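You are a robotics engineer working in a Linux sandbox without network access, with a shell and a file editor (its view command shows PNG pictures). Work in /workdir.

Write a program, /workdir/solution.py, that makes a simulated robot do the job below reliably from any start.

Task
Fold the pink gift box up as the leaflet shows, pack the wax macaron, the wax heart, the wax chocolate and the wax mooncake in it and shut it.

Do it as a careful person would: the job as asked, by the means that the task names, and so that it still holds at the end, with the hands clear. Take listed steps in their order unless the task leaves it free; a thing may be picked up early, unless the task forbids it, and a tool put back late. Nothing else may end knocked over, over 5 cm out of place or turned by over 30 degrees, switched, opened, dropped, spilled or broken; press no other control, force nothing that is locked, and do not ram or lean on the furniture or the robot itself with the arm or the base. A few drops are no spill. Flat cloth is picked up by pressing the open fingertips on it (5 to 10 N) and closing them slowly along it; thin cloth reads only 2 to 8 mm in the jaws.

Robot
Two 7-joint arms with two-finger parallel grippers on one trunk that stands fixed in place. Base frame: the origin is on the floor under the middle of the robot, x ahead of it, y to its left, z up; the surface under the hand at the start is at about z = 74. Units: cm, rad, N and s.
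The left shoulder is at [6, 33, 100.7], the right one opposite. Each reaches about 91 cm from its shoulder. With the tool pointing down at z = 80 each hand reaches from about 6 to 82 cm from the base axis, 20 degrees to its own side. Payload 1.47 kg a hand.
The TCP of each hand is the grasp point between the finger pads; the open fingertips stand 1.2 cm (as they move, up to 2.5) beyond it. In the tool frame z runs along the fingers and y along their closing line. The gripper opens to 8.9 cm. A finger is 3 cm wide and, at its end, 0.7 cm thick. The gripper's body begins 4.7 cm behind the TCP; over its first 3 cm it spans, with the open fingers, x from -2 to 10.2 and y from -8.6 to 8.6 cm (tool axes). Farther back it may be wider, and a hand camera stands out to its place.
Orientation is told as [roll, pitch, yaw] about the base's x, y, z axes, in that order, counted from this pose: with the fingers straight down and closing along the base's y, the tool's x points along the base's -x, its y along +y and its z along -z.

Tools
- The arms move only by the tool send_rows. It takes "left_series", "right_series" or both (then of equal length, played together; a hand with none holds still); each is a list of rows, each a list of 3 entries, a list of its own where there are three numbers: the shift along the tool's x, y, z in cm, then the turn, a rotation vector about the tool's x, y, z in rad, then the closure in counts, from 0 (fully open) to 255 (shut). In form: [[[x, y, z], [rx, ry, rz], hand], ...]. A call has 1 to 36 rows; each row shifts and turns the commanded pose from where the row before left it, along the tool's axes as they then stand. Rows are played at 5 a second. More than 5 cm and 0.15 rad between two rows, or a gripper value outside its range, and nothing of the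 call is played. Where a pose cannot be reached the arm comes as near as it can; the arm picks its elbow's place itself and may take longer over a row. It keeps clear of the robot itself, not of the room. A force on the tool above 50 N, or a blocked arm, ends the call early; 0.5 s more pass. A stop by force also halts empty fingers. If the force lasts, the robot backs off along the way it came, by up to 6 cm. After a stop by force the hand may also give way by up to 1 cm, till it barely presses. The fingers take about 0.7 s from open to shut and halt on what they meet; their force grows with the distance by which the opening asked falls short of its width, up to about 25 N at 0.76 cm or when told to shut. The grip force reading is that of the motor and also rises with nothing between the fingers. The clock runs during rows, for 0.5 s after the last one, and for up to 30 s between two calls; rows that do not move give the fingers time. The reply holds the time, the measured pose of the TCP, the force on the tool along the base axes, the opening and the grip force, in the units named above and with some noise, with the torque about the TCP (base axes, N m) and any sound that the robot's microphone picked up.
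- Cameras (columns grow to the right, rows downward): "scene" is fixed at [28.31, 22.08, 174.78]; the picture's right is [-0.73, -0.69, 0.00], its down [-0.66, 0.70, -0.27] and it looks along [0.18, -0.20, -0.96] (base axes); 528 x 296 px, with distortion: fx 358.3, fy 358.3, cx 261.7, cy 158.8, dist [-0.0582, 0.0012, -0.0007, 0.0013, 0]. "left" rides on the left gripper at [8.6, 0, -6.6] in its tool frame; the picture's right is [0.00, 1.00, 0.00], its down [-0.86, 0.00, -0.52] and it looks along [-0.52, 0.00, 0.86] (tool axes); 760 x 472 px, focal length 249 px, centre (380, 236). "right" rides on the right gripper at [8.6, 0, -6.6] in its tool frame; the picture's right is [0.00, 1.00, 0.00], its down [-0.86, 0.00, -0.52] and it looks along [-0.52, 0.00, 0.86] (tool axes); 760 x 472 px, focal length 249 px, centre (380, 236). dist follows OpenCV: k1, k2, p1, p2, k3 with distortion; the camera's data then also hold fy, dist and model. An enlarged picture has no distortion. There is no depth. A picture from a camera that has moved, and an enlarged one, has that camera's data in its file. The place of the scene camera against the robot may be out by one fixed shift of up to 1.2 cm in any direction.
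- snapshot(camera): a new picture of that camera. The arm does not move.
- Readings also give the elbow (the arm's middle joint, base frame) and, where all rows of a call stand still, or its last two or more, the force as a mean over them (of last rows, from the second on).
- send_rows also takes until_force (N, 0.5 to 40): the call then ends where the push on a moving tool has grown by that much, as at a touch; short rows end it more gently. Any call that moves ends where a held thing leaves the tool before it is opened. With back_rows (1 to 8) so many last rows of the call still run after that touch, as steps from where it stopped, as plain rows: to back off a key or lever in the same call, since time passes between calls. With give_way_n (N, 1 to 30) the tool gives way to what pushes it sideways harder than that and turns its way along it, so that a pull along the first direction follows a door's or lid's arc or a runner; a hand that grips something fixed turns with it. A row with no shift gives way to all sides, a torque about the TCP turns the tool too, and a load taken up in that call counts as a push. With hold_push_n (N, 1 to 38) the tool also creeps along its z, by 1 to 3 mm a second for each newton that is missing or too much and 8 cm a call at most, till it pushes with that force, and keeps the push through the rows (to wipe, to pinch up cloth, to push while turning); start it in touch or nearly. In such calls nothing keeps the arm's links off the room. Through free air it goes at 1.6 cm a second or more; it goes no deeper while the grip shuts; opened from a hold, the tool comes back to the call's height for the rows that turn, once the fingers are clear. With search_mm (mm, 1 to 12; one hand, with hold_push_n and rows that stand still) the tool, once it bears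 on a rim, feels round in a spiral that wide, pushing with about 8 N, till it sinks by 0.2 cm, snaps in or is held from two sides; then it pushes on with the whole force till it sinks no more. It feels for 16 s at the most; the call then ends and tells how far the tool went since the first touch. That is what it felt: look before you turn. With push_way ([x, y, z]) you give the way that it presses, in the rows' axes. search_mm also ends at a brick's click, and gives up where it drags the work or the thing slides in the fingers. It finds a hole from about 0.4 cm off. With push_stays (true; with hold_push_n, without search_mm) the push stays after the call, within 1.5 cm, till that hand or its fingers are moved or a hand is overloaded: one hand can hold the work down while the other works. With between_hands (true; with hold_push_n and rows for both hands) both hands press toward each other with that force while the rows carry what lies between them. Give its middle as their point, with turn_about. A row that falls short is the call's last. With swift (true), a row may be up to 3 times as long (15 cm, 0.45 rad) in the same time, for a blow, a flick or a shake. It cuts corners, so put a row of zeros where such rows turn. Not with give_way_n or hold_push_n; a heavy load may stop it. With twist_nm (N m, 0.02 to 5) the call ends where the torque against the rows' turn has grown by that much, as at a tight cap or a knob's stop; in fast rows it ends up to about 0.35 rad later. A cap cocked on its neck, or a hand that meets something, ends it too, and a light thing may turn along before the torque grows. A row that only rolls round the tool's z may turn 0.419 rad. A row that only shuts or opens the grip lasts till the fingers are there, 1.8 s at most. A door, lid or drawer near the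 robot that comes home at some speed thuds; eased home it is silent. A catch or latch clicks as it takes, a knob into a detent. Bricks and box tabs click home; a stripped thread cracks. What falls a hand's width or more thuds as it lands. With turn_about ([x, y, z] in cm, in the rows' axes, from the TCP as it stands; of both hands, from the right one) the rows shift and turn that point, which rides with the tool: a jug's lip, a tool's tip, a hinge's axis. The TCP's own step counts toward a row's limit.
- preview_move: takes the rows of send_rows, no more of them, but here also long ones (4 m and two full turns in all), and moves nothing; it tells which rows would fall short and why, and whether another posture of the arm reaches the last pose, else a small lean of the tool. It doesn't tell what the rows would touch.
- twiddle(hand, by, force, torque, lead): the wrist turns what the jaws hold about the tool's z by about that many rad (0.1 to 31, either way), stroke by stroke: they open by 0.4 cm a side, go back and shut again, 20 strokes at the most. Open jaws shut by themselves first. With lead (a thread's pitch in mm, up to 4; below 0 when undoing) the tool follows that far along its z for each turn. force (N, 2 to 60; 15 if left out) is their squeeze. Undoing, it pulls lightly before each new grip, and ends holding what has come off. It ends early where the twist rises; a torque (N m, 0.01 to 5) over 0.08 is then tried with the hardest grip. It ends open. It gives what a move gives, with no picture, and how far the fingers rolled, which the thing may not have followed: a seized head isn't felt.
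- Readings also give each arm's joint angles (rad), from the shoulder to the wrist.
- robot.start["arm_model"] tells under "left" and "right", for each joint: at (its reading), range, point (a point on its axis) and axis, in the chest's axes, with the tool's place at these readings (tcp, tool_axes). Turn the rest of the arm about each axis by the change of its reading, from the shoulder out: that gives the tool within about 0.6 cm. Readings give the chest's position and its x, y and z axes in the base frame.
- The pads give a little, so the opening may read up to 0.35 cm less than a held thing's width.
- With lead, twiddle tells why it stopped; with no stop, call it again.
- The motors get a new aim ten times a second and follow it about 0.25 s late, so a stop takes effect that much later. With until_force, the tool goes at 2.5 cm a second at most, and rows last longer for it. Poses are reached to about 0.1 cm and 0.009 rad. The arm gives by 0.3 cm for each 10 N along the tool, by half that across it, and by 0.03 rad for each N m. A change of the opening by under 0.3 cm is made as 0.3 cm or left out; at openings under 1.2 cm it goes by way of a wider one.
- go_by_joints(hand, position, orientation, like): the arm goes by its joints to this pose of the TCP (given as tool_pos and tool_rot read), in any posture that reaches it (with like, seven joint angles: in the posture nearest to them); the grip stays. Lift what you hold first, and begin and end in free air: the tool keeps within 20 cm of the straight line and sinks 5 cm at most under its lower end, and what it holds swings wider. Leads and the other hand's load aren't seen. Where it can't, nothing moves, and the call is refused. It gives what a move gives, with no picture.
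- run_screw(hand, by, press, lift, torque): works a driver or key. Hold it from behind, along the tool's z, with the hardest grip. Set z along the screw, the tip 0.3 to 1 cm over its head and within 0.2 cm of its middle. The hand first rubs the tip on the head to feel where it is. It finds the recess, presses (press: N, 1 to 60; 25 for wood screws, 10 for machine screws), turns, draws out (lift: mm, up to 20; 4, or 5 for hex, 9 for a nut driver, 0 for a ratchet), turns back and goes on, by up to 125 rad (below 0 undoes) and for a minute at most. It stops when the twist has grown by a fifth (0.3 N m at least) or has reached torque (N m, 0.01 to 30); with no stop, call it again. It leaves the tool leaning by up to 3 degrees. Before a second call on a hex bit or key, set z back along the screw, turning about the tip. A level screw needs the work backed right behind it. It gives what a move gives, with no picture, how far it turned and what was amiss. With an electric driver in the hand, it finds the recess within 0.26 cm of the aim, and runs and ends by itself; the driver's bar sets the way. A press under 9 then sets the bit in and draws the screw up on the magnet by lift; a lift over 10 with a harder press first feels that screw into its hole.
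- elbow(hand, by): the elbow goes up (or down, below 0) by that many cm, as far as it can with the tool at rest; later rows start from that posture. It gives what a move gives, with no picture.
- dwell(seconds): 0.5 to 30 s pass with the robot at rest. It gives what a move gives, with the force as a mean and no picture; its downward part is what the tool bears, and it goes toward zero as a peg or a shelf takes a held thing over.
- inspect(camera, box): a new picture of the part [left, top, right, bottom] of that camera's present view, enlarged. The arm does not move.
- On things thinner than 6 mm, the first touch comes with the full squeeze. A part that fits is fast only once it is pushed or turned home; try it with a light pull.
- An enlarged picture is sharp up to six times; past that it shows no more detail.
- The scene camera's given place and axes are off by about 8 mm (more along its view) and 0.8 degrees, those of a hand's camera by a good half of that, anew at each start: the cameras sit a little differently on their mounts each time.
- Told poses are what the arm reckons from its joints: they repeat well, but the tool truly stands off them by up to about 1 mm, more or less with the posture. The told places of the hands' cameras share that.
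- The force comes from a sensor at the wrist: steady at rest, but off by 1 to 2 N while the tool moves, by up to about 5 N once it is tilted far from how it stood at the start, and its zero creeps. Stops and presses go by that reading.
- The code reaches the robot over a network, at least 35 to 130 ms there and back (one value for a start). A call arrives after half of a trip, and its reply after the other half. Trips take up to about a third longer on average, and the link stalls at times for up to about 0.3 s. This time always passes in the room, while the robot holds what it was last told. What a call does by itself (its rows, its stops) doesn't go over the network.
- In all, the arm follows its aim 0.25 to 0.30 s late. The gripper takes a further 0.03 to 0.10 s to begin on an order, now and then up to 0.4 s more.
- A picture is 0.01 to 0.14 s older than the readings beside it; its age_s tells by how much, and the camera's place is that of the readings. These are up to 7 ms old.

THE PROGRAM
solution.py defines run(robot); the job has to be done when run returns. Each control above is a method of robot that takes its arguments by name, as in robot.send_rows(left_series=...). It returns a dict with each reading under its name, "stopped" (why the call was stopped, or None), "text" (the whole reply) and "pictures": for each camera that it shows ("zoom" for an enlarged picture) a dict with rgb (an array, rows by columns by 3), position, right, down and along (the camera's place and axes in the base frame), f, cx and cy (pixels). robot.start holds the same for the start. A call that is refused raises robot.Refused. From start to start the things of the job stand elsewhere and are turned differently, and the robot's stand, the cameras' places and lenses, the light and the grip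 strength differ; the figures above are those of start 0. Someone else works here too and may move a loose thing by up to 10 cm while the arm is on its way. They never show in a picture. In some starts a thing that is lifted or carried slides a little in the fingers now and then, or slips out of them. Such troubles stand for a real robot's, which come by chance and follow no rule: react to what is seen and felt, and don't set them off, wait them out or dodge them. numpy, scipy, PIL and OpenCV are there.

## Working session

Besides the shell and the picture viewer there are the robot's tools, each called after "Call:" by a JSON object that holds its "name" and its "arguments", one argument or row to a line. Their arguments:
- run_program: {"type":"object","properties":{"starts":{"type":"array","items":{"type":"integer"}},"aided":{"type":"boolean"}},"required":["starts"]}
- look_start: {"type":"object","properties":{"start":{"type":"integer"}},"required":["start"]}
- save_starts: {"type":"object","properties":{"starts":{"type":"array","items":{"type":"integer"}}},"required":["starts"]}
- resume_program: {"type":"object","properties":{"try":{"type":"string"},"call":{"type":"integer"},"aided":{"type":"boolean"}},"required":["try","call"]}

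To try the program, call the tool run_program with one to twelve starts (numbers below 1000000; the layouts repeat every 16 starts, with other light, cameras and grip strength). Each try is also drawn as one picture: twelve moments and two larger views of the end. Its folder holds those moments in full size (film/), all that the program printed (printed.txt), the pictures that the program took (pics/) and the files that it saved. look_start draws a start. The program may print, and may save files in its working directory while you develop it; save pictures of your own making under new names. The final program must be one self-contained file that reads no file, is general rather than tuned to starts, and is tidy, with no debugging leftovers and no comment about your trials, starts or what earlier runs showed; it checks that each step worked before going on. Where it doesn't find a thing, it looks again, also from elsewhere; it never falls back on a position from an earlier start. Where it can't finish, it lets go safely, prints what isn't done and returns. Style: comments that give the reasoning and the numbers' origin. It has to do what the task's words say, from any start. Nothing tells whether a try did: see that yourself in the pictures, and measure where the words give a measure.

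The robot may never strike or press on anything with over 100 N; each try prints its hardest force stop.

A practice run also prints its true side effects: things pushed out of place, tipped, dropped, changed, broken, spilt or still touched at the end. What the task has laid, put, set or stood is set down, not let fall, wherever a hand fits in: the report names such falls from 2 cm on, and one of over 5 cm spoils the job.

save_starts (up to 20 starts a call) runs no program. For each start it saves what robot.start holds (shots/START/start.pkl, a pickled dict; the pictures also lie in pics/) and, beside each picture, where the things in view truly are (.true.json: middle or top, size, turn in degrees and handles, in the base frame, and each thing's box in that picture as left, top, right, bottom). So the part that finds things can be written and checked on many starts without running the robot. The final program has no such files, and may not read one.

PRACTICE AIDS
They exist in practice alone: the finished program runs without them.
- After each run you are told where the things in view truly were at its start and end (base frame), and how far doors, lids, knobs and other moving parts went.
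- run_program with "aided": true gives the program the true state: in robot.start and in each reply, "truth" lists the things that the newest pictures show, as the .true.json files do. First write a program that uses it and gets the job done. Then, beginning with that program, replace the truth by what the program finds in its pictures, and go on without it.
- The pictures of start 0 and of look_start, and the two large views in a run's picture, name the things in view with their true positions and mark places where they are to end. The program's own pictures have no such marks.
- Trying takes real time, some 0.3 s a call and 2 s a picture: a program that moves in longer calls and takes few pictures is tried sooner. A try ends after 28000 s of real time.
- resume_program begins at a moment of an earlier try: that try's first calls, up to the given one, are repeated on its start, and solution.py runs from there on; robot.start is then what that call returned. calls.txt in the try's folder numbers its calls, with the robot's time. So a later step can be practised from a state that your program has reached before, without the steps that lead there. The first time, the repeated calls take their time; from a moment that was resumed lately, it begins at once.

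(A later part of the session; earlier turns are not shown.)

```bash
cd /workdir && cat src/c_box.py
```

```text
# ---------------------------------------------------------------------------- the box

def mirrored(half):
    return half + [(-u, v) for u, v in reversed(half)]


def blank_panels():
    """name: (parent, point on its crease, way from the crease into the panel, outline).

    All in the flat blank's u and v, measured in enlarged pictures of it.
    """
    panels = {
        "base": (None, None, None, mirrored([(7.65, -5.9), (7.65, 5.9)])),
        "front wall": ("base", (0, -5.9), (0, -1), mirrored([(7.8, -5.9), (7.8, -9.8)])),
        "wall top": ("front wall", (0, -9.8), (0, -1), mirrored([(7.4, -9.8), (7.4, -10.5)])),
        "inner wall": ("wall top", (0, -10.5), (0, -1), mirrored(
            [(7.4, -10.5), (7.15, -14.2), (5.9, -14.2), (5.8, -14.5), (2.7, -14.5), (2.6, -14.2)])),
        "back wall": ("base", (0, 5.9), (0, 1), mirrored([(7.7, 5.9), (7.7, 9.8)])),
        "lid": ("back wall", (0, 9.8), (0, 1), mirrored([(7.25, 9.8), (7.25, 20.65)])),
        "flap": ("lid", (0, 20.65), (0, 1), mirrored([(6.8, 20.65), (5.6, 23.8)])),
    }
    wing = [(7.25, 10.4), (7.9, 10.55), (8.5, 11.0), (9.15, 11.75), (9.75, 12.65), (10.37, 13.95),
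            (10.37, 18.85), (7.25, 20.05)]
    for name, s in (("near", 1), ("far", -1)):
        side = [(7.65, -5.6), (11.6, -5.6), (11.6, 5.6), (7.65, 5.6)]
        panels[name + " side"] = ("base", (s * 7.65, 0), (s, 0), [(s * u, v) for u, v in side])
        panels[name + " wing"] = ("lid", (s * 7.25, 0), (s, 0), [(s * u, v) for u, v in wing])
        for end, e, tip in (("back", 1, 10.3), ("front", -1, 10.6)):
            ear = [(7.97, 5.6), (11.42, 5.6), (11.42, tip - 2.05), (10.45, tip), (7.97, tip)]
            panels[f"{name} {end} ear"] = (
                name + " side", (0, e * 5.6), (0, e), [(s * u, e * v) for u, v in ear])
    return panels


PANELS = blank_panels()
NAMES = list(PANELS)
HALF = 0.15  # half the card's thickness; the creases lie in its middle


class Blank:
    """The flat blank as a raster of panel numbers, with points along its panels' edges."""

    CELL, CORNER = 0.05, vec(-13, -16)

    def __init__(self):
        self.raster = np.full((820, 520), -1, np.int16)
        for number, panel in enumerate(PANELS.values()):
            outline = np.round((np.array(panel[3]) - self.CORNER) / self.CELL).astype(np.int32)
            cv2.fillPoly(self.raster, [outline], number)
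        rows = []
        for number, panel in enumerate(PANELS.values()):
            outline = np.array(panel[3], float)
            sense = np.sign(cv2.contourArea(np.float32(outline), oriented=True))
            for a, b in zip(outline, np.roll(outline, -1, 0)):
                count = int(norm(b - a) / 0.45)
                outward = sense * unit([b[1] - a[1], a[0] - b[0]])
                rows += [[number, *(a + (b - a) * (i + 0.5) / count), *outward] for i in range(count)]
        rows = np.array(rows)
        self.panel, self.point, self.outward = rows[:, 0].astype(int), rows[:, 1:3], rows[:, 3:]
        self.cut = self.panel_at(self.point + 0.1 * self.outward) < 0
        grid = np.mgrid[-11:11.1:1.8, -13.6:24:1.8].reshape(2, -1).T
        self.inside = grid[self.panel_at(grid) >= 0]

    def panel_at(self, points):
        cells = np.round(np.clip((points - self.CORNER) / self.CELL, 0, [519, 819])).astype(int)
        return self.raster[cells[..., 1], cells[..., 0]]


BLANK = Blank()


class Box:
    """The box as it is believed to stand: place, yaw and the angle of every crease."""

    def __init__(self, x, y, yaw):
        self.state = dict.fromkeys(NAMES[1:], 0.0) | {"x": x, "y": y, "yaw": yaw}

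    def __getitem__(self, key):
        return self.state[key]

    def __setitem__(self, key, value):
        self.state[key] = float(value)

    @property
    def origin(self):
        return vec(self["x"], self["y"], TABLE)

    @property
    def axes(self):
        return turn(Z, self["yaw"])

    def to_world(self, points):
        return self.origin + np.asarray(points, float) @ self.axes.T

    def from_world(self, points):
        return (points - self.origin) @ self.axes

    def placings(self):
        """Per panel the turn and shift that take flat (u, v, off its middle) to the world."""
        placed = {"base": (self.axes, self.origin + HALF * Z)}
        for name in NAMES[1:]:
            parent, point, way, _ = PANELS[name]
            axes, shift = placed[parent]
            folded = axes @ turn(vec(way[1], -way[0], 0), self[name])
            placed[name] = folded, shift + (axes - folded) @ vec(*point, 0)
        return tuple(map(np.array, zip(*placed.values())))

    def points(self, panel, flat, off=0.0):
        axes, shifts = self.placings()
        local = np.column_stack([flat, np.broadcast_to(off, len(flat))])
        return np.einsum("nij,nj->ni", axes[panel], local) + shifts[panel]

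    def blocked(self, picture, pixels, depth=np.inf, but=-1):
        """Which of the pixels show a panel, other than `but`, nearer than that depth."""
        rays, place = picture.rays(pixels), picture.place
        hit = np.zeros(len(pixels), bool)
        for number, (axes, shift) in enumerate(zip(*self.placings())):
            start, way = (place - shift) @ axes, rays @ axes
            for off in (-HALF, HALF):
                far = (off - start[2]) / np.where(abs(way[:, 2]) < 1e-6, 1e-6, way[:, 2])
                on = BLANK.panel_at(start[:2] + far[:, None] * way[:, :2]) == number
                hit |= on & (far > 0) & (far < depth) & (but != number)
        return hit

    def edges(self, picture, reach, panels=None):
        """Look for the panels' edges in a picture, within `reach` cm of where they should be.

        An edge can be seen where the pink ends: against the background, or at the card's
        black and white cut face. Returns those edge points and what was found for each.
        """
        keep = np.isin(BLANK.panel, range(len(NAMES)) if panels is None else panels)
        panel, flat, outward = BLANK.panel[keep], BLANK.point[keep], BLANK.outward[keep]
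        normals = self.placings()[0][panel][:, :, 2]
        middle = self.points(panel, flat)
        face = HALF * np.sign(((picture.place - middle) * normals).sum(1))
        pixel = picture.project(self.points(panel, flat, face))
        along = picture.project(self.points(panel, flat + 0.1 * outward[:, ::-1] * [1, -1], face))
        across = (along - pixel)[:, ::-1] * [1, -1]
        across /= np.linalg.norm(across, axis=1, keepdims=True) + 1e-9
        inner = picture.project(self.points(panel, flat - 0.6 * outward, face))
        room = ((pixel - inner) * across).sum(1)
        across *= np.sign(room)[:, None]
        cut_width = ((picture.project(self.points(panel, flat, -face)) - pixel) * across).sum(1)
        depth = (middle - picture.place) @ picture.axes[:, 2]
        on_cut = BLANK.cut[keep] & (cut_width > 2.5)
        on_cut &= ~self.blocked(picture, picture.project(middle), depth - 0.1, panel)
        on_outline = ~self.blocked(picture, pixel + 3 * across)
        seen = (on_cut | on_outline) & (abs(room) > 2) & (depth > 3) & picture.shows(pixel, 8)
        seen &= picture.read(picture.finger, pixel - 3 * across) < 0.3
        panel, flat, face, pixel, across, depth = (
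            a[seen] for a in (panel, flat, face, pixel, across, depth))

        scale = picture.focal / depth  # pixels to the cm
        steps = np.maximum(reach * scale, 1.5)[:, None] * np.linspace(-1, 1, 25)

        def line(layer, offsets):
            return picture.read(layer, pixel[:, None] + offsets[..., None] * across[:, None])

        def fall(offsets):
            return line(picture.flush, offsets - 1) - line(picture.flush, offsets + 1)

        ends = (line(picture.pink, steps - 2.5) > 0.6) & (line(picture.pink, steps + 2) < 0.55)
        strength = np.where(ends, fall(steps), 0) * np.linspace(1, 0.6, 13)[abs(np.arange(-12, 13))]
        best = strength.argmax(1)
        near = steps[np.arange(len(best)), best, None] + np.linspace(-1.5, 1.5, 7)
        weight = np.maximum(fall(near), 0) ** 2 + 1e-9
        offset = (near * weight).sum(1) / weight.sum(1)
        return {"panel": panel, "flat": flat, "face": face, "across": across, "scale": scale,
                "target": pixel + offset[:, None] * across, "offset": offset,
                "found": (strength.max(1) > 0.03) & (abs(offset) < steps[:, -1] + 0.5)}

    def support(self, pictures):
        """The share of the edge points that should be visible and are found."""
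        found = np.concatenate([self.edges(p, 0.25)["found"] for p in pictures])
        return found.sum() / (len(found) + 4)

    def fit(self, pictures, creases=(), cameras=(), reach=1.0):
        """Move the model onto the edges in the pictures by robust Gauss-Newton steps.

        The place and yaw are always free; so are the creases and camera mounts named.
        """
        # Each unknown comes with the size of change that is to be expected of it.
        unknowns = [(self.state, "x", 1), (self.state, "y", 1), (self.state, "yaw", 3)]
        unknowns += [(self.state, name, 10) for name in creases]
        unknowns += [(camera.mount, i, 0.3) for camera in cameras for i in range(6)]
        spread = vec(*(size for _, _, size in unknowns))
        first = vec(*(store[key] for store, key, _ in unknowns))
        for reach in np.geomspace(reach, 0.25, 6):
            matches = [(p, self.edges(p, reach)) for p in pictures]

            def misses():
                return np.concatenate([
                    ((p.project(self.points(m["panel"], m["flat"], m["face"])) - m["target"])
                     * m["across"]).sum(1)[m["found"]] for p, m in matches])

            miss, slopes = misses(), []
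            for store, key, size in unknowns:
                store[key] += 0.01 * size
                slopes.append((misses() - miss) / 0.01)
                store[key] -= 0.01 * size
            slopes = np.array(slopes).T
            moved = (vec(*(store[key] for store, key, _ in unknowns)) - first) / spread
            step = np.zeros(len(unknowns))
            for slack in (12 * reach, 6 * reach, 4 * reach):  # pixels
                weighted = slopes.T / (1 + ((miss + slopes @ step) / slack) ** 2) ** 2
                step = -np.linalg.solve(weighted @ slopes + 4 * np.eye(len(step)),
                                        weighted @ miss + 4 * moved)
            for (store, key, size), change in zip(unknowns, step):
                store[key] += change * size
        return self.support(pictures)

    def scan(self, pictures, creases, options):
        """Give the creases that row of angles at which their panels' edges are best found."""
        panels = [i for i, name in enumerate(NAMES) if {name, PANELS[name][0]} & set(creases)]
        scores = []
        for angles in options:
            self.state.update(zip(creases, angles))
            found = np.concatenate([self.edges(p, 0.25, panels)["found"] for p in pictures])
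            scores.append(found.sum() - 0.5 * len(found))
        best = np.argmax(np.convolve(np.pad(scores, 1, "edge"), [0.3, 1, 0.3], "valid"))
        self.state.update(zip(creases, options[best]))

    def search(self, pictures, span, swing):
        """Coarse search for place and yaw: pink on the panels and none just around them."""
        inside = self.points(BLANK.panel_at(BLANK.inside), BLANK.inside)
        ring = self.points(BLANK.panel, BLANK.point + 1.2 * BLANK.outward)[BLANK.cut][::3]
        shifts = np.mgrid[-span:span + 0.1, -span:span + 0.1, 0:1].reshape(3, -1, 1).transpose(1, 2, 0)
        yaws = self["yaw"] + np.arange(-swing, swing + 0.1, 4)
        score = np.zeros((len(yaws), len(shifts)))
        for picture in pictures:
            outside = ring[~self.blocked(picture, picture.project(ring))]
            for points, sign in ((inside, 1), (outside, -0.5)):
                local = self.from_world(points)
                for i, yaw in enumerate(yaws):
                    pixels = picture.project(self.origin + local @ turn(Z, yaw).T + shifts)
                    score[i] += sign * picture.read(picture.pink, pixels).sum(1)
        i, j = np.unravel_index(score.argmax(), score.shape)
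        self["x"], self["y"] = (self.origin + shifts[j, 0])[:2]
        self["yaw"] = yaws[i]
```

```bash
cd /workdir && cat src/d_table.py src/e_arm.py
```

```text
# ---------------------------------------------------------------------------- the sweets

SIZES = {  # sides of the smallest rectangle round each, and its height; in the task's order
    "macaron": (4.2, 4.1, 2.0), "heart": (3.9, 3.7, 1.8),
    "chocolate": (4.8, 3.2, 1.7), "mooncake": (4.1, 4.0, 1.9),
}


def wax_mask(name, picture):
    """Pixels in that sweet's colour. The limits lie half way to the table's and the card's."""
    red, blue, light = picture.red, picture.blue, picture.light
    if name == "macaron":  # green: red -0.34, blue -0.45
        return (red < -0.14) & (blue < -0.2)
    if name == "heart":  # red: red 0.93, blue 0.08
        return (red > 0.68) & (blue > -0.25)
    if name == "chocolate":  # brown: red 0.41, blue -0.26, light -1.13
        return (red > 0.22) & (blue < -0.13) & (light < -0.6)
    return (red > 0.12) & (blue < -0.45)  # yellow: red 0.30, blue -0.78


class Sweet:
    """A sweet's outline on the table, as one picture shows it."""

    def __init__(self, name, outline):
        self.name, self.outline, self.height = name, outline, SIZES[name][2]
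        _, sides, angle = cv2.minAreaRect(np.float32(outline))
        moments = cv2.moments(np.float32(outline))
        self.centre = vec(moments["m10"], moments["m01"]) / moments["m00"]
        self.yaw = angle + 90 * (sides[1] > sides[0])
        self.misfit = abs(vec(max(sides), min(sides)) - SIZES[name][:2]).max()

    def width(self, angle):
        return np.ptp(self.outline @ vec(cos(angle), sin(angle)))

    def middle(self, angle):
        """The middle of its extent along and across a direction."""
        axes = turn(Z, angle)[:2, :2]
        extent = self.outline @ axes
        return axes @ (extent.max(0) + extent.min(0)) / 2


def find_sweet(name, pictures):
    """The best sighting of a sweet, or None. Colour, size and a plain surround must agree."""
    best, least = None, np.inf
    for picture in pictures:
        mask = cv2.morphologyEx(np.uint8(wax_mask(name, picture)), cv2.MORPH_OPEN, np.ones((3, 3)))
        mask = cv2.dilate(mask, np.ones((3, 3)))  # the blurred rim belongs to the sweet too
        for contour in cv2.findContours(mask, cv2.RETR_EXTERNAL, cv2.CHAIN_APPROX_NONE)[0]:
            hull = cv2.convexHull(contour)
            if cv2.contourArea(contour) < max(120, 0.75 * cv2.contourArea(hull)):
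                continue
            hull = hull[:, 0].astype(float)
            if not picture.shows(hull, 3).all():
                continue
            # The silhouette spans both the foot and the top, so the outline is what its
            # shadows on those two levels have in common.
            foot, top = (np.float32(picture.ground(hull, share * SIZES[name][2]))
                         for share in (0.1, 0.9))
            area, outline = cv2.intersectConvexConvex(foot, top)
            if not 6 < area < 25:
                continue
            sweet = Sweet(name, outline[:, 0].astype(float))
            ring = hull.mean(0) + 1.3 * (contour[:, 0] - hull.mean(0))
            plain = picture.read(np.maximum(picture.bare, picture.pink), ring).mean()
            distance = norm(picture.place - vec(*sweet.centre, TABLE))
            doubt = sweet.misfit + distance / 25 + (1 - plain)
            if sweet.misfit < 0.75 and plain > 0.55 and distance < 55 and doubt < least:
                best, least = sweet, doubt
    return best


# ---------------------------------------------------------------------------- the table

def disc(radius):
    size = 2 * round(radius / Table.CELL) + 1
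    return cv2.getStructuringElement(cv2.MORPH_ELLIPSE, (size, size))


class Table:
    """A map of the table top: its near edge, and how high the things that stand on it reach."""

    CELL, CORNER, SHAPE = 0.4, vec(16, -60), (200, 300)

    def __init__(self, pictures, box, sweets):
        self.points = self.CORNER + self.CELL * np.moveaxis(np.indices(self.SHAPE), 0, -1)
        self.edge = self.near_edge(pictures)
        self.on_top = self.points[..., 0] > self.edge + 1
        # Space is empty wherever some picture sees bare table through it. The box and the
        # sweets are left out, since they move.
        outlines = [box.points(BLANK.panel, BLANK.point)] + [s.outline for s in sweets]
        known = cv2.dilate(np.max([self.covered(o) for o in outlines], 0), disc(1.2))
        filled = self.on_top & (known == 0)
        self.clutter = np.zeros(self.SHAPE, np.float32)
        views = [(p, cv2.erode(p.bare, np.ones((3, 3)))) for p in pictures]
        for height in np.arange(0, 26, 0.5):
            points = np.column_stack([self.points[filled], np.full(filled.sum(), TABLE + height)])
            filled[filled] = np.max([p.read(bare, p.project(points)) for p, bare in views], 0) < 0.5
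            if height == 0:  # specks of grain and slivers along outlines are no things
                filled = cv2.morphologyEx(np.uint8(filled), cv2.MORPH_OPEN, disc(0.8)) > 0
            self.clutter += 0.5 * filled

    @staticmethod
    def near_edge(pictures):
        """The x at which the warm-coloured floor gives way to the grey top."""
        xs = np.arange(20, 60, 0.25)
        points = np.stack(np.meshgrid(xs, np.arange(-40, 40, 0.5), TABLE, indexing="ij"), -1)
        steps = 0
        for picture in pictures:
            pixels = picture.project(points[:, :, 0])
            warmth = picture.read(picture.red - picture.blue, pixels)
            clear = picture.shows(pixels) & (picture.read(picture.pink + picture.finger, pixels) < 0.5)
            step = np.clip(warmth[:-4] - warmth[4:], -0.05, 0.05) * clear[:-4]
            steps = steps + (step * picture.read(picture.bare, pixels[4:])).sum(1)
        return xs[2:-2][np.argmax(steps)]

    def cells(self, points):
        cells = np.round((points[..., :2] - self.CORNER) / self.CELL).astype(np.int32)
        return np.clip(cells, 0, np.array(self.SHAPE, np.int32) - 1)

    def read(self, layer, points):
        return layer[tuple(np.moveaxis(self.cells(points), -1, 0))]

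    def covered(self, points):
        """Mask of the cells inside the convex hull of the points."""
        hull = cv2.convexHull(np.ascontiguousarray(self.cells(points)[:, ::-1]))
        return cv2.fillConvexPoly(np.zeros(self.SHAPE, np.uint8), hull, 1)

    def heights(self, box, sweets):
        """How high things reach in each cell, with the box and these sweets put in."""
        heights = self.clutter.copy()
        for sweet in sweets:
            heights = np.maximum(heights, self.covered(sweet.outline) * np.float32(sweet.height + 0.3))
        flat = np.mgrid[-12:12:0.25, -15:24:0.25].reshape(2, -1).T
        flat = flat[BLANK.panel_at(flat) >= 0]
        card = box.points(BLANK.panel_at(flat), flat)
        np.maximum.at(heights, tuple(self.cells(card).T), card[:, 2] + HALF - TABLE)
        return heights


# ---------------------------------------------------------------------------- the arms

OPEN = 8.89  # the opening at 0 counts; it falls evenly to nothing at 255
DOWN = np.diag([-1.0, 1.0, -1.0])  # the tool's axes at zero roll, pitch and yaw
WRIST = 17.4  # from the shut fingertips back to the wrist's bend
REACH = 69.0  # level distance from the shoulder up to which the wrist still works freely
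STIFFNESS = 20.0  # N for each cm by which a hand is held off its commanded pose


def beyond(width):
    """How far the fingertips stand beyond the TCP; they swing on an arc as they close."""
    return np.interp(width, [0, 1.9, 4.4, 6.7, OPEN], [2.43, 2.51, 2.38, 1.94, 1.24])


class Hand:
    """One arm, steered by a point on its fingertips that is given in the box frame.

    A pose is (TCP, tool axes, opening) in the base frame; `pose` holds the commanded one.
    """

    def __init__(self, rig, name, side):
        self.rig, self.name, self.side = rig, name, side
        self.shoulder = vec(6, 33 * side, 100.7)
        self.camera = Camera()
        self.pad = np.zeros(3)  # steer the pad on this side; if zero, the middle between them
        self.zero = np.zeros(3)
        self.push = 0
        self.pose = *self.measured, self.read("width")

    def read(self, key):
        return self.rig.reading[f"{self.name}_{key}"]

    @property
    def measured(self):
        axes = Rotation.from_euler("xyz", self.read("tool_rot")).as_matrix() @ DOWN
        return vec(*self.read("tool_pos")), axes

    def sync(self):
        """Take the measured pose as the commanded one, as the robot does after a stop."""
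        self.pose = *self.measured, self.pose[2]

    def steered(self, place, axes, width):
        side = np.sign(axes[:, 1] @ self.rig.box.axes @ self.pad)
        return place + axes @ vec(0, side * width / 2, beyond(width))

    @property
    def tip(self):
        """Where the steered point is."""
        return self.rig.box.from_world(self.steered(*self.measured, self.pose[2]))

    @property
    def goal(self):
        """Where the steered point is told to be."""
        return self.rig.box.from_world(self.steered(*self.pose))

    @property
    def force(self):
        mean = self.rig.reading.get(self.name + "_mean force", self.read("contact_force"))
        return vec(*mean) @ self.rig.box.axes - self.zero

    def tare(self):
        self.zero = self.zero + self.force

    def at(self, point, axes=None, width=None):
        """The pose that brings the steered point there; axes and opening stay unless given."""
        axes = self.pose[1] if axes is None else self.rig.box.axes @ axes
        width = self.pose[2] if width is None else width
        return self.rig.box.to_world(point) - self.steered(0, axes, width), axes, width

    def go(self, *poses, **options):
        return self.rig.move({self: poses}, **options)

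    def to(self, point, axes=None, width=None, **options):
        return self.go(self.at(point, axes, width), **options)

    def by(self, shift, **options):
        return self.to(self.goal + shift, **options)

    def along(self, points, **options):
        return self.go(*map(self.at, points), **options)

    def grip(self, width):
        """Open or shut the fingers where they are, and return the opening that results."""
        self.go(*[(*self.pose[:2], width)] * 4)
        return self.read("width")

    def outward(self, place):
        return heading(place[:2] - self.shoulder[:2])

    def stretch(self, place):
        return norm(place[:2] - self.shoulder[:2])

    def posture(self, place, axes):
        """Joint angles for a pose with the arm in one upright plane, clear of the room's walls.

        Found by damped least squares on the robot's own arm model, its third joint held at 0.
        """
        model, chest = self.rig.arm_model[self.name], vec(*self.rig.reading["chest position"])

        def forward(angles):
            turned, shift, points, ways = np.eye(3), np.zeros(3), [], []
            for point, axis, change in zip(chest + model["point"], model["axis"], angles - model["at"]):
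                points.append(turned @ point + shift)
                ways.append(turned @ axis)
                step = turn(axis, np.degrees(change))
                shift, turned = shift + turned @ (point - step @ point), turned @ step
            tool = turned @ np.transpose(model["tool_axes"])
            return turned @ (chest + model["tcp"]) + shift, tool, np.array(points), np.array(ways)

        # The first and last joints count the other way round in the left arm.
        twist = wrap(heading(axes[:, 0]) - self.outward(place))
        angles = vec(-self.side * np.radians(self.outward(place)), 0.3, 0, 1.9, 0, 0.95,
                     self.side * np.radians(twist))
        free = [0, 1, 3, 4, 5, 6]
        for _ in range(60):
            tcp, tool, points, ways = forward(angles)
            miss = np.r_[(place - tcp) / 30, Rotation.from_matrix(axes @ tool.T).as_rotvec()]
            if norm(miss) < 1e-3:
                break
            slopes = np.vstack([np.cross(ways, tcp - points).T / 30, ways.T])[:, free]
            step = slopes.T @ np.linalg.solve(slopes @ slopes.T + 1e-3 * np.eye(6), miss)
            angles[free] += step * min(1, 0.2 / abs(step).max())
        return np.clip(np.radians(wrap(np.degrees(angles))), -3.05, 3.05)

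    def rise(self, height):
        if self.rig.holder is self:
            self.rig.holder = None
        if self.goal[2] < height - 0.5:
            self.by(Z * (height - self.goal[2]), step=4.5)

    def swing(self, pose):
        """Go through free air by the joints, which also brings a drifted elbow back."""
        place, axes, width = pose
        turns = Rotation.from_matrix(axes @ DOWN).as_euler("xyz")
        self.rig.call("go_by_joints", hand=self.name, position=place.tolist(),
                      orientation=turns.tolist(), like=self.posture(place, axes).tolist())
        self.pose = place, axes, self.pose[2]
        if abs(width - self.pose[2]) > 0.05:
            self.go(pose)

    def travel(self, point, axes, width=0.0):
        """Rise, then swing to a pose that is well above everything."""
        self.pad = np.zeros(3)
        self.rise(min(point[2], 12))
        self.swing(self.at(point, axes, width))

    def press(self, point, axes, push):
        """Come down on a point with shut fingers, and hold the box there with that push."""
        self.pad = np.zeros(3)
        self.to(point + 1.6 * Z, axes, 0.0)
        self.tare()
        self.to(point - Z, step=0.25, until_force=3)
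        self.push = push
        self.bear_down()
        self.rig.holder = self

    def bear_down(self):
        for _ in range(7):
            if abs(self.force[2] - self.push) < 1.5 and norm(self.force[:2]) < 2:
                return
            self.go(self.trimmed(limit=0.5))
        if self.force[2] < self.push / 2:
            raise Trouble("the hand found nothing to press on")

    def trimmed(self, against=0, limit=0.3):
        """The pose that restores the push and leaves just that sideways force on the hand."""
        miss = self.force - against - self.push * Z
        return self.at(self.goal + np.clip(miss / (1.15 * STIFFNESS), -limit, limit))

    def rows(self, poses, step):
        """Cut straight moves through the poses into steps that one row may make."""
        cut, (place, axes, _) = [], self.pose
        for goal, goal_axes, width in poses:
            turning = Rotation.from_matrix(axes.T @ goal_axes).as_rotvec()
            count = int(max(norm(goal - place) / step, norm(turning) / 0.135) + 1 - 1e-6) or 1
            cut += [(place + (goal - place) * share,
                     axes @ Rotation.from_rotvec(turning * share).as_matrix(), width)
                    for share in np.arange(1, count + 1) / count]
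            place, axes = goal, goal_axes
        return cut

    def row(self, pose):
        """The row that takes the commanded pose on to this one."""
        (place, axes, _), self.pose = self.pose, pose
        return [(axes.T @ (pose[0] - place)).tolist(),
                Rotation.from_matrix(axes.T @ pose[1]).as_rotvec().tolist(),
                float(np.clip(255 * (1 - pose[2] / OPEN), 0, 255))]


class Rig:
    """Both arms and the box that they work on."""

    def __init__(self, robot):
        self.robot, self.reading, self.arm_model = robot, robot.start, robot.start["arm_model"]
        self.box = Box(55, 0, 180)  # in front of the robot, until the pictures tell better
        self.hands = self.left, self.right = Hand(self, "left", 1), Hand(self, "right", -1)
        self.holder = None  # the hand that presses the box on the table
        self.carrier = None  # the hand that holds a sweet
        self.clicked = False

    def call(self, tool, **arguments):
        held_at = self.holder and self.holder.steered(*self.holder.measured, 0)
        try:
            self.reading = getattr(self.robot, tool)(**arguments)
        except self.robot.Refused as refusal:
            raise Trouble(f"the robot refused a move ({refusal})") from None
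        if self.holder:  # the card sticks to the fingers better than to the table
            shift = self.holder.steered(*self.holder.measured, 0) - held_at
            self.box["x"], self.box["y"] = (self.box.origin + shift)[:2]
        self.clicked |= "click" in self.reading["text"]
        return self.reading["stopped"] or ""

    def wait(self, seconds):
        self.call("dwell", seconds=seconds)

    def picture(self, hand):
        return Picture(self.robot.snapshot(camera=hand.name)["pictures"][hand.name], hand.camera)

    def move(self, paths, step=3.0, restarts=4, **options):
        """Move hands together through their poses. Tells whether a touch ended the move."""
        paths = {hand: hand.rows(poses, step) for hand, poses in paths.items()}
        count = max(map(len, paths.values()))
        paths = {hand: path + path[-1:] * (count - len(path)) for hand, path in paths.items()}
        for first in range(0, count, 36):
            series = {hand.name + "_series": [hand.row(pose) for pose in path[first:first + 36]]
                      for hand, path in paths.items()}
            stopped = self.call("send_rows", **series, **options)
            if not stopped and "out of reach" not in self.reading["text"]:
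                continue
            short = max(norm(hand.measured[0] - hand.pose[0]) for hand in paths)
            for hand in self.hands if stopped else paths:
                hand.sync()
            if "as much as was asked" in stopped:
                return True
            if "left the tool" in stopped and not self.carrier and restarts:
                # Card that springs off an open finger ends a call too; the rest is still due.
                row = re.search(r"row (\d+)", stopped)
                rest = min(first + (int(row[1]) if row else 36), count) - 1
                paths = {hand: path[rest:] for hand, path in paths.items()}
                if self.holder and self.holder not in paths:
                    self.holder.bear_down()  # a stop takes the push off both hands
                return self.move(paths, step, restarts - 1, **options)
            if stopped or short > 1:
                raise Trouble(stopped or "a pose was out of reach")
        return False
```

```bash
cd /workdir && cat src/f_bench.py
```

```text
# ---------------------------------------------------------------------------- looking, carrying

# Views of the whole table: TCP x, y, z, the camera's heading and the lean, for the left hand.
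# The first of a pair shows the near edge and the blank, the second the table's two ends.
SURVEYS = (((46, 19, 98, 180, 10), (54, 24, 100, -90, 0)),
           ((44, 30, 104, 140, 0), (60, 17, 102, -50, 0)))
LEANS = (0, 12, -12, 24, -24, 34, -34)  # a leaning hand reaches farther


def gripper_outline(width):
    """The gripper's lowest corners, from the middle of its fingertips along the tool's axes."""
    half, tcp = width / 2, -beyond(width)
    knuckle = 5.1 + 0.39 * width
    rings = [((-1.55, 0, 1.55), (half + 0.3,), 0), ((-0.75, 0.75), (half + 1.25,), -1),
             ((-1.5, 1.5), (half + 2.5,), tcp - 2.5), ((-1.5, 1.5), (knuckle,), tcp - 4),
             ((-2, 3.7), (0, 2.5, 5.1), tcp - 4.7), ((7, 9, 10.8), (0, 2.2), tcp - 6),
             ((-5.7,), (0, 1.5), tcp - 7.5), ((-5, 5), (3.5,), -WRIST), ((0,), (6,), -WRIST)]
    return np.array([(x, s * y, z) for xs, ys, z in rings for x in xs for y in ys for s in (-1, 1)])


class Grasp:
    """A way to take a sweet and to carry it: the camera's heading at both ends, and a lean."""

    def __init__(self, sweet, pick, put, lean):
        self.pick, self.put = pick, put
        # The lean is about the closing line, so both pads come equally low: to 0.35 cm.
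        self.leant = aim(vec(sin(lean), 0, -cos(lean)), X)
        self.low = 0.35 + 1.55 * abs(sin(lean))
        self.aim_at(sweet)

    def aim_at(self, sweet):
        if sweet.name == "chocolate":  # square to its sides
            self.pick += (sweet.yaw - self.pick + 45) % 90 - 45
        self.place = sweet.middle(self.pick)
        self.width = sweet.width(self.pick + 90)
        self.opening = self.width + 1.8

    def pose(self, place, lift, share, width):
        """With the sweet's foot that high over a place, and that share of the turn made."""
        axes = turn(Z, self.pick + share * (self.put - self.pick)) @ self.leant
        return vec(*place, TABLE + self.low + lift) - axes[:, 2] * beyond(self.width), axes, width


class Bench(Rig):
    """What is known of the table and the sweets, and the means to move things about on it."""

    def __init__(self, robot):
        super().__init__(robot)
        self.table, self.sweets = None, {}

    def overview(self, views):
        """Pictures from both hands, in mirrored poses (x, y, z, camera's heading, lean)."""
        pictures = []
        for x, y, z, camera, lean in views:
            for hand in self.hands:
                way = level(hand.side * camera)
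                hand.rise(20)
                hand.swing((vec(x, hand.side * y, z), aim(way * sin(lean) - Z * cos(lean), way), 0.0))
            pictures += [self.picture(hand) for hand in self.hands]
        return pictures

    def survey(self):
        """Find the blank and the sweets, and map the table; look again for what is missing."""
        pictures, cameras = [], [hand.camera for hand in self.hands]
        for views in SURVEYS:
            pictures += self.overview(views)
            self.box = Box(55, 0, 180)
            self.box.search(pictures, 20, 48)
            self.box.fit(pictures, reach=1.5)
            self.box.fit(pictures, cameras=cameras)
            support = self.box.fit(pictures, cameras=cameras, reach=0.4)
            self.note_sweets(pictures)
            if support > 0.6 and len(self.sweets) == len(SIZES):
                self.table = Table(pictures, self.box, self.sweets.values())
                return
        missing = [name for name in SIZES if name not in self.sweets] or ["blank"]
        raise Trouble("not found: " + ", ".join(missing))

    def note_sweets(self, pictures):
        """Keep up with the sweets that these pictures show, and tell which they are."""
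        seen = {name: sweet for name in SIZES if (sweet := find_sweet(name, pictures))}
        self.sweets.update(seen)
        return seen

    def seek(self, name):
        for views in SURVEYS:
            if name in self.note_sweets(self.overview(views)):
                return
        raise Trouble(f"the {name} is nowhere to be seen")

    def look(self, hands, scans=()):
        """Fit the box to new pictures; each scan names creases and the angles to try for them."""
        pictures, box = [self.picture(hand) for hand in hands], self.box
        believed, results = dict(box.state), []
        for lost in (False, True):
            box.state.update(believed)
            if lost:
                box.search(pictures, 12, 24)
            box.fit(pictures, reach=1.5 if lost else 0.9)
            for creases, options in scans:
                box.scan(pictures, creases, options)
            support = box.fit(pictures, [name for creases, _ in scans for name in creases], reach=0.6)
            results.append((support, dict(box.state)))
            if support > 0.45:
                break
        support, best = max(results, key=lambda result: result[0])
        box.state.update(best if support > 0.25 else believed)
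        if support <= 0.25:
            raise Trouble("the box is not to be made out")
        self.note_sweets(pictures)
        return pictures

    def stand_by(self, scans=()):
        """Hold both hands well over the box, cameras outward, and look at it with both."""
        high = 22 if self.box["back wall"] > 15 else 15  # over the raised lid
        places = {self.left: vec(2, -8, 15), self.right: vec(2, 14, high)}
        for hand in sorted(self.hands, key=lambda h: -h.side * h.goal[1]):  # the inner one first
            hand.rise(places[hand][2] - 3)
            hand.travel(places[hand], leaning(0, 0, -hand.side * Y))
        return self.look(self.hands, scans)

    def step_aside(self, hand):
        place = vec(42, 30 * hand.side, TABLE + 26)
        if norm(hand.pose[0] - place) > 1:
            hand.rise(20)
            hand.swing((place, aim(-Z, X), 0.0))

    def other(self, hand):
        return self.left if hand is self.right else self.right

    def calibrate(self):
        """Find how the cameras sit, from close views of the flat blank in two headings each."""
        pictures = self.stand_by()
        self.left.travel(vec(7, -8, 12), leaning(0, 0, -X))
        self.right.travel(vec(7, 12, 12), leaning(0, 0, -X))
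        pictures += self.look(self.hands)
        for reach in (0.6, 0.3):
            self.box.fit(pictures, cameras=[hand.camera for hand in self.hands], reach=reach)

    # ------------------------------------------------------------------------ sliding the box

    def slide(self, goal):
        """Push the box along the table with two fingertips on its base.

        The pads grip the card three times as well as the table does, and at 16 N both bear.
        """
        hand = min(self.hands, key=lambda h: max(h.stretch(self.box.origin), h.stretch(goal.origin))
                   + 4 * h.side)
        self.step_aside(self.other(hand))
        # Off the middle toward the lid, so that the finger in front clears the front wall.
        point = vec(np.clip(hand.stretch(self.box.origin) - REACH + 2, 0, 4), 2.5, 0)
        hand.travel(point + 12 * Z, leaning(0, 0, -X), OPEN)
        self.look([hand])
        hand.to(point + 1.5 * Z, leaning(0, 0, -X))
        hand.tare()
        if not hand.to(point - 0.5 * Z, step=0.25, until_force=3):
            raise Trouble("the fingers did not meet the base")
        pressed = hand.goal - 0.9 * Z
        hand.to(pressed)
        self.box.state.update({key: goal[key] for key in ("x", "y", "yaw")})
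        hand.to(pressed, leaning(0, 0, -X), step=1)
        hand.by((pressed - hand.tip) * [1, 1, 0])  # make up for what the arm gave
        hand.rise(12)

    def swept(self, goal, outline):
        """Cells that the outline passes over as the box slides to the goal."""
        start, mask = self.box, 0
        for share in np.linspace(0, 1, 9):
            between = Box(*(start.origin + share * (goal.origin - start.origin))[:2],
                          start["yaw"] + share * wrap(goal["yaw"] - start["yaw"]))
            mask = mask | self.table.covered(between.to_world(outline))
        return mask > 0

    def settle(self, goal, barred):
        """Take every sweet out of the barred cells and out of the box's way, then slide it."""
        for _ in range(10):
            off = self.box.origin - goal.origin
            placed = abs(off[0]) < 0.7 and abs(off[1]) < 1.2 and abs(wrap(self.box["yaw"] - 180)) < 4
            card = self.box.from_world(self.box.points(BLANK.panel, BLANK.point + BLANK.outward))
            keep_clear = barred if placed else barred | self.swept(goal, card)
            in_way = [sweet for sweet in self.sweets.values()
                      if self.table.read(keep_clear, sweet.outline).any()]
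            if in_way:
                self.carry(in_way[0].name, barred=keep_clear)
            elif not placed:
                self.slide(goal)
            else:
                return
            self.stand_by()
        raise Trouble("the box could not be brought to a clear place")

    # ------------------------------------------------------------------------ carrying sweets

    def surroundings(self, sweet):
        return self.table.heights(self.box, [s for s in self.sweets.values() if s.name != sweet.name])

    def free_spot(self, hand, sweet, barred):
        """The nearest place outside the barred cells with room for the fingers all round."""
        table, heights = self.table, self.surroundings(sweet)

        def lack(taken, wanted):
            return np.maximum(wanted - distance_transform_edt(~taken) * table.CELL, 0)

        cost = np.linalg.norm(table.points - sweet.centre, axis=2)
        cost += 100 * (lack(barred, 3.3) + lack(~table.on_top, 3) + lack(heights > 0.1, 3.3))
        cost += 4 * lack(heights > 1, 5.6) + 2 * lack(heights > 6, 9)
        cost += 10 * np.maximum(np.linalg.norm(table.points - hand.shoulder[:2], axis=2) - REACH, 0)
        cost += 5 * np.maximum(abs(table.points[..., 1]) - 38, 0)  # the room's wall is near there
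        return table.points[np.unravel_index(cost.argmin(), cost.shape)]

    def route(self, hand, start, end, heights):
        """Places and lifts for a carry that stays just over what is beneath, and so falls little."""
        beneath = cv2.dilate(heights, disc(4.0))
        across = unit((end - start)[::-1] * [1, -1] + 1e-6)
        shares = np.linspace(0, 1, max(3, int(norm(end - start) / 1.5)))[:, None]
        routes = []
        for bulge in (0, -4, 4, -8, 8, -12, 12):
            places = start + shares * (end - start) + bulge * np.sin(np.pi * shares) * across
            lifts = np.pad(self.table.read(beneath, places), 1, "edge")
            lifts = np.maximum(np.max([lifts[:-2], lifts[1:-1], lifts[2:]], 0) + 0.55, 1.0)
            cost = 0.1 * abs(bulge) + lifts.mean() + 5 * max(lifts.max() - 5, 0)
            cost += 20 * (1 - self.table.read(self.table.on_top, places - [1.5, 0]).mean())
            cost += 3 * max(max(map(hand.stretch, places)) - REACH, 0)
            routes.append((cost, places, lifts))
        return min(routes, key=lambda route: route[0])[1:]

    def plan_grasp(self, hand, sweet, spot, put):
        """The grasp with the most room for the gripper from start to end."""
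        table, heights = self.table, self.surroundings(sweet)
        places, lifts = self.route(hand, sweet.centre, spot, heights)
        heights[table.points[..., 1] < min(-47, sweet.centre[1] - 8.5)] = 40  # the room's wall
        layers = [(cv2.dilate(heights, disc(0.4)), 10), (cv2.dilate(heights, disc(1.3)), 0.3)]
        tips = np.column_stack([np.vstack([sweet.centre, places, spot]), np.r_[0, lifts, 0.3]])
        shares = np.r_[0, np.linspace(0, 1, len(places)), 1]
        weights = np.r_[1, np.full(len(places), 2 / len(places)), 1]
        # The last joint turns the camera by 160 degrees at most from straight outward.
        outward, oblong = hand.outward(sweet.centre), sweet.name == "chocolate"
        twists = wrap(sweet.yaw - outward + np.arange(0, 360, 90)) if oblong else np.arange(-160, 161, 10)
        puts = hand.outward(spot) + np.arange(-150, 151, 15) if put is None else [put]
        options = []
        for pick, put, lean in product(outward + twists[abs(twists) < 161], puts, LEANS):
            if len(puts) > 1 and abs(put - pick) > 100:
                continue
            grasp = Grasp(sweet, pick, put, lean)
            turns = np.exp(1j * np.radians(pick + shares * (put - pick)))[:, None]
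            corners = np.vstack([gripper_outline(grasp.opening), -WRIST * Z]) @ grasp.leant.T
            flat = tips[:, :1] + 1j * tips[:, 1:2] + turns * (corners[:, 0] + 1j * corners[:, 1])
            over = tips[:, 2:] + grasp.low + corners[:, 2]
            cost = sum(price * weights @ np.clip(table.read(layer, np.dstack([flat.real, flat.imag]))
                                                 - over, 0, 2).sum(1) for layer, price in layers)
            stretch = abs(flat[:, -1] - complex(*hand.shoulder[:2]))
            inward = abs(flat[:, 0] - complex(*hand.shoulder[:2])) - stretch
            cost += 8 * max(stretch.max() - REACH, 0) + 0.08 * abs(lean) + 0.008 * abs(put - pick)
            # Near the shoulder, a wrist that leans toward it would come straight and lock.
            cost += 3 * max((inward - 1.6 - 0.25 * np.maximum(stretch - 35, 0)).max(), 0)
            cost += 0.004 * abs(pick - outward) + 0.004 * abs(put - hand.outward(spot))
            if oblong:  # it only fits the box, and the fingers with it, along the front wall
                cost += 60 * abs(sin(sweet.yaw + put - pick - self.box["yaw"]))
            else:  # the narrowest way across is the one that does not twist out of the jaws
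                cost += 2 * grasp.width
            options.append((cost, grasp))
        return min(options, key=lambda option: option[0])[1]

    def pick_up(self, hand, name, spot, put):
        """Grip a sweet, looking at it twice on the way down. Returns the grasp if that worked."""
        sweet = self.sweets[name]
        grasp = self.plan_grasp(hand, sweet, spot, put)
        hand.pad = np.zeros(3)
        hand.rise(12)
        hand.swing(grasp.pose(grasp.place, 12, 0, grasp.opening))
        for lift in (5, 0):
            if name not in self.note_sweets([self.picture(hand)]):
                self.seek(name)
                return None
            if norm(self.sweets[name].centre - sweet.centre) > 1.5:
                return None  # it has been moved, so the plan no longer holds
            grasp.aim_at(self.sweets[name])
            on_card = 0.3 * (0 < self.table.read(self.surroundings(sweet), grasp.place) < 1)
            hand.go(grasp.pose(grasp.place, max(lift, 2.6), 0, grasp.opening))
        if hand.go(grasp.pose(grasp.place, on_card, 0, grasp.opening), step=0.6, until_force=5):
            if hand.tip[2] > grasp.low + 0.6:
                return None  # a finger came down on something
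        if abs(hand.grip(0.0) - grasp.width) > 1.1:
            hand.grip(grasp.opening)
            return None
        return grasp

    def put_down(self, hand, name, grasp, spot):
        """Carry the gripped sweet low over the table and set it down by touch."""
        places, lifts = self.route(hand, grasp.place, spot, self.surroundings(self.sweets[name]))
        shares = np.linspace(0, 1, len(places))
        width = hand.read("width")
        self.carrier = hand
        try:
            hand.go(*[grasp.pose(*stop, 0.0) for stop in zip(places, lifts, shares)], step=1.6)
            if hand.read("width") > 2:
                width = hand.read("width")
                hand.go(grasp.pose(spot, -0.3, 1, 0.0), step=0.4, until_force=3)
        except Trouble:
            if hand.read("width") > 2:  # still held, so the stop was not a slip
                self.lower_load()
        self.carrier = None
        hand.grip(width + 0.8)

    def lower_load(self):
        """Bring a held sweet straight down until it bears on something."""
        self.carrier.by(-Z * self.carrier.goal[2], step=0.4, until_force=3)

    def carry(self, name, barred=None, slot=None):
        """Take a sweet out of the barred cells, or lay it in a slot of the box."""
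        for _ in range(7):
            sweet = self.sweets[name]
            if slot is None:
                hand = min(self.hands, key=lambda hand: hand.stretch(sweet.centre))
                spot, put = self.free_spot(hand, sweet, barred), None
            else:  # from the front, the camera away from the lid and the jaws along the wall
                hand, spot = self.left, self.box.to_world(slot)[:2]
                put = wrap(self.box["yaw"] - 90)
            self.step_aside(self.other(hand))
            grasp = self.pick_up(hand, name, spot, put)
            if grasp:
                self.put_down(hand, name, grasp, spot)
            hand.rise(9)
            if grasp:
                if slot is not None:  # from here the front wall hides nothing
                    hand.to(vec(slot[0] / 2, 3, 13), leaning(0, 0, -Y), 0.0)
                if name not in self.note_sweets([self.picture(hand)]):
                    self.seek(name)
                if norm(self.sweets[name].centre - spot) < (1.2 if slot is not None else 2.5):
                    return
        raise Trouble(f"the {name} could not be carried to its place")
```

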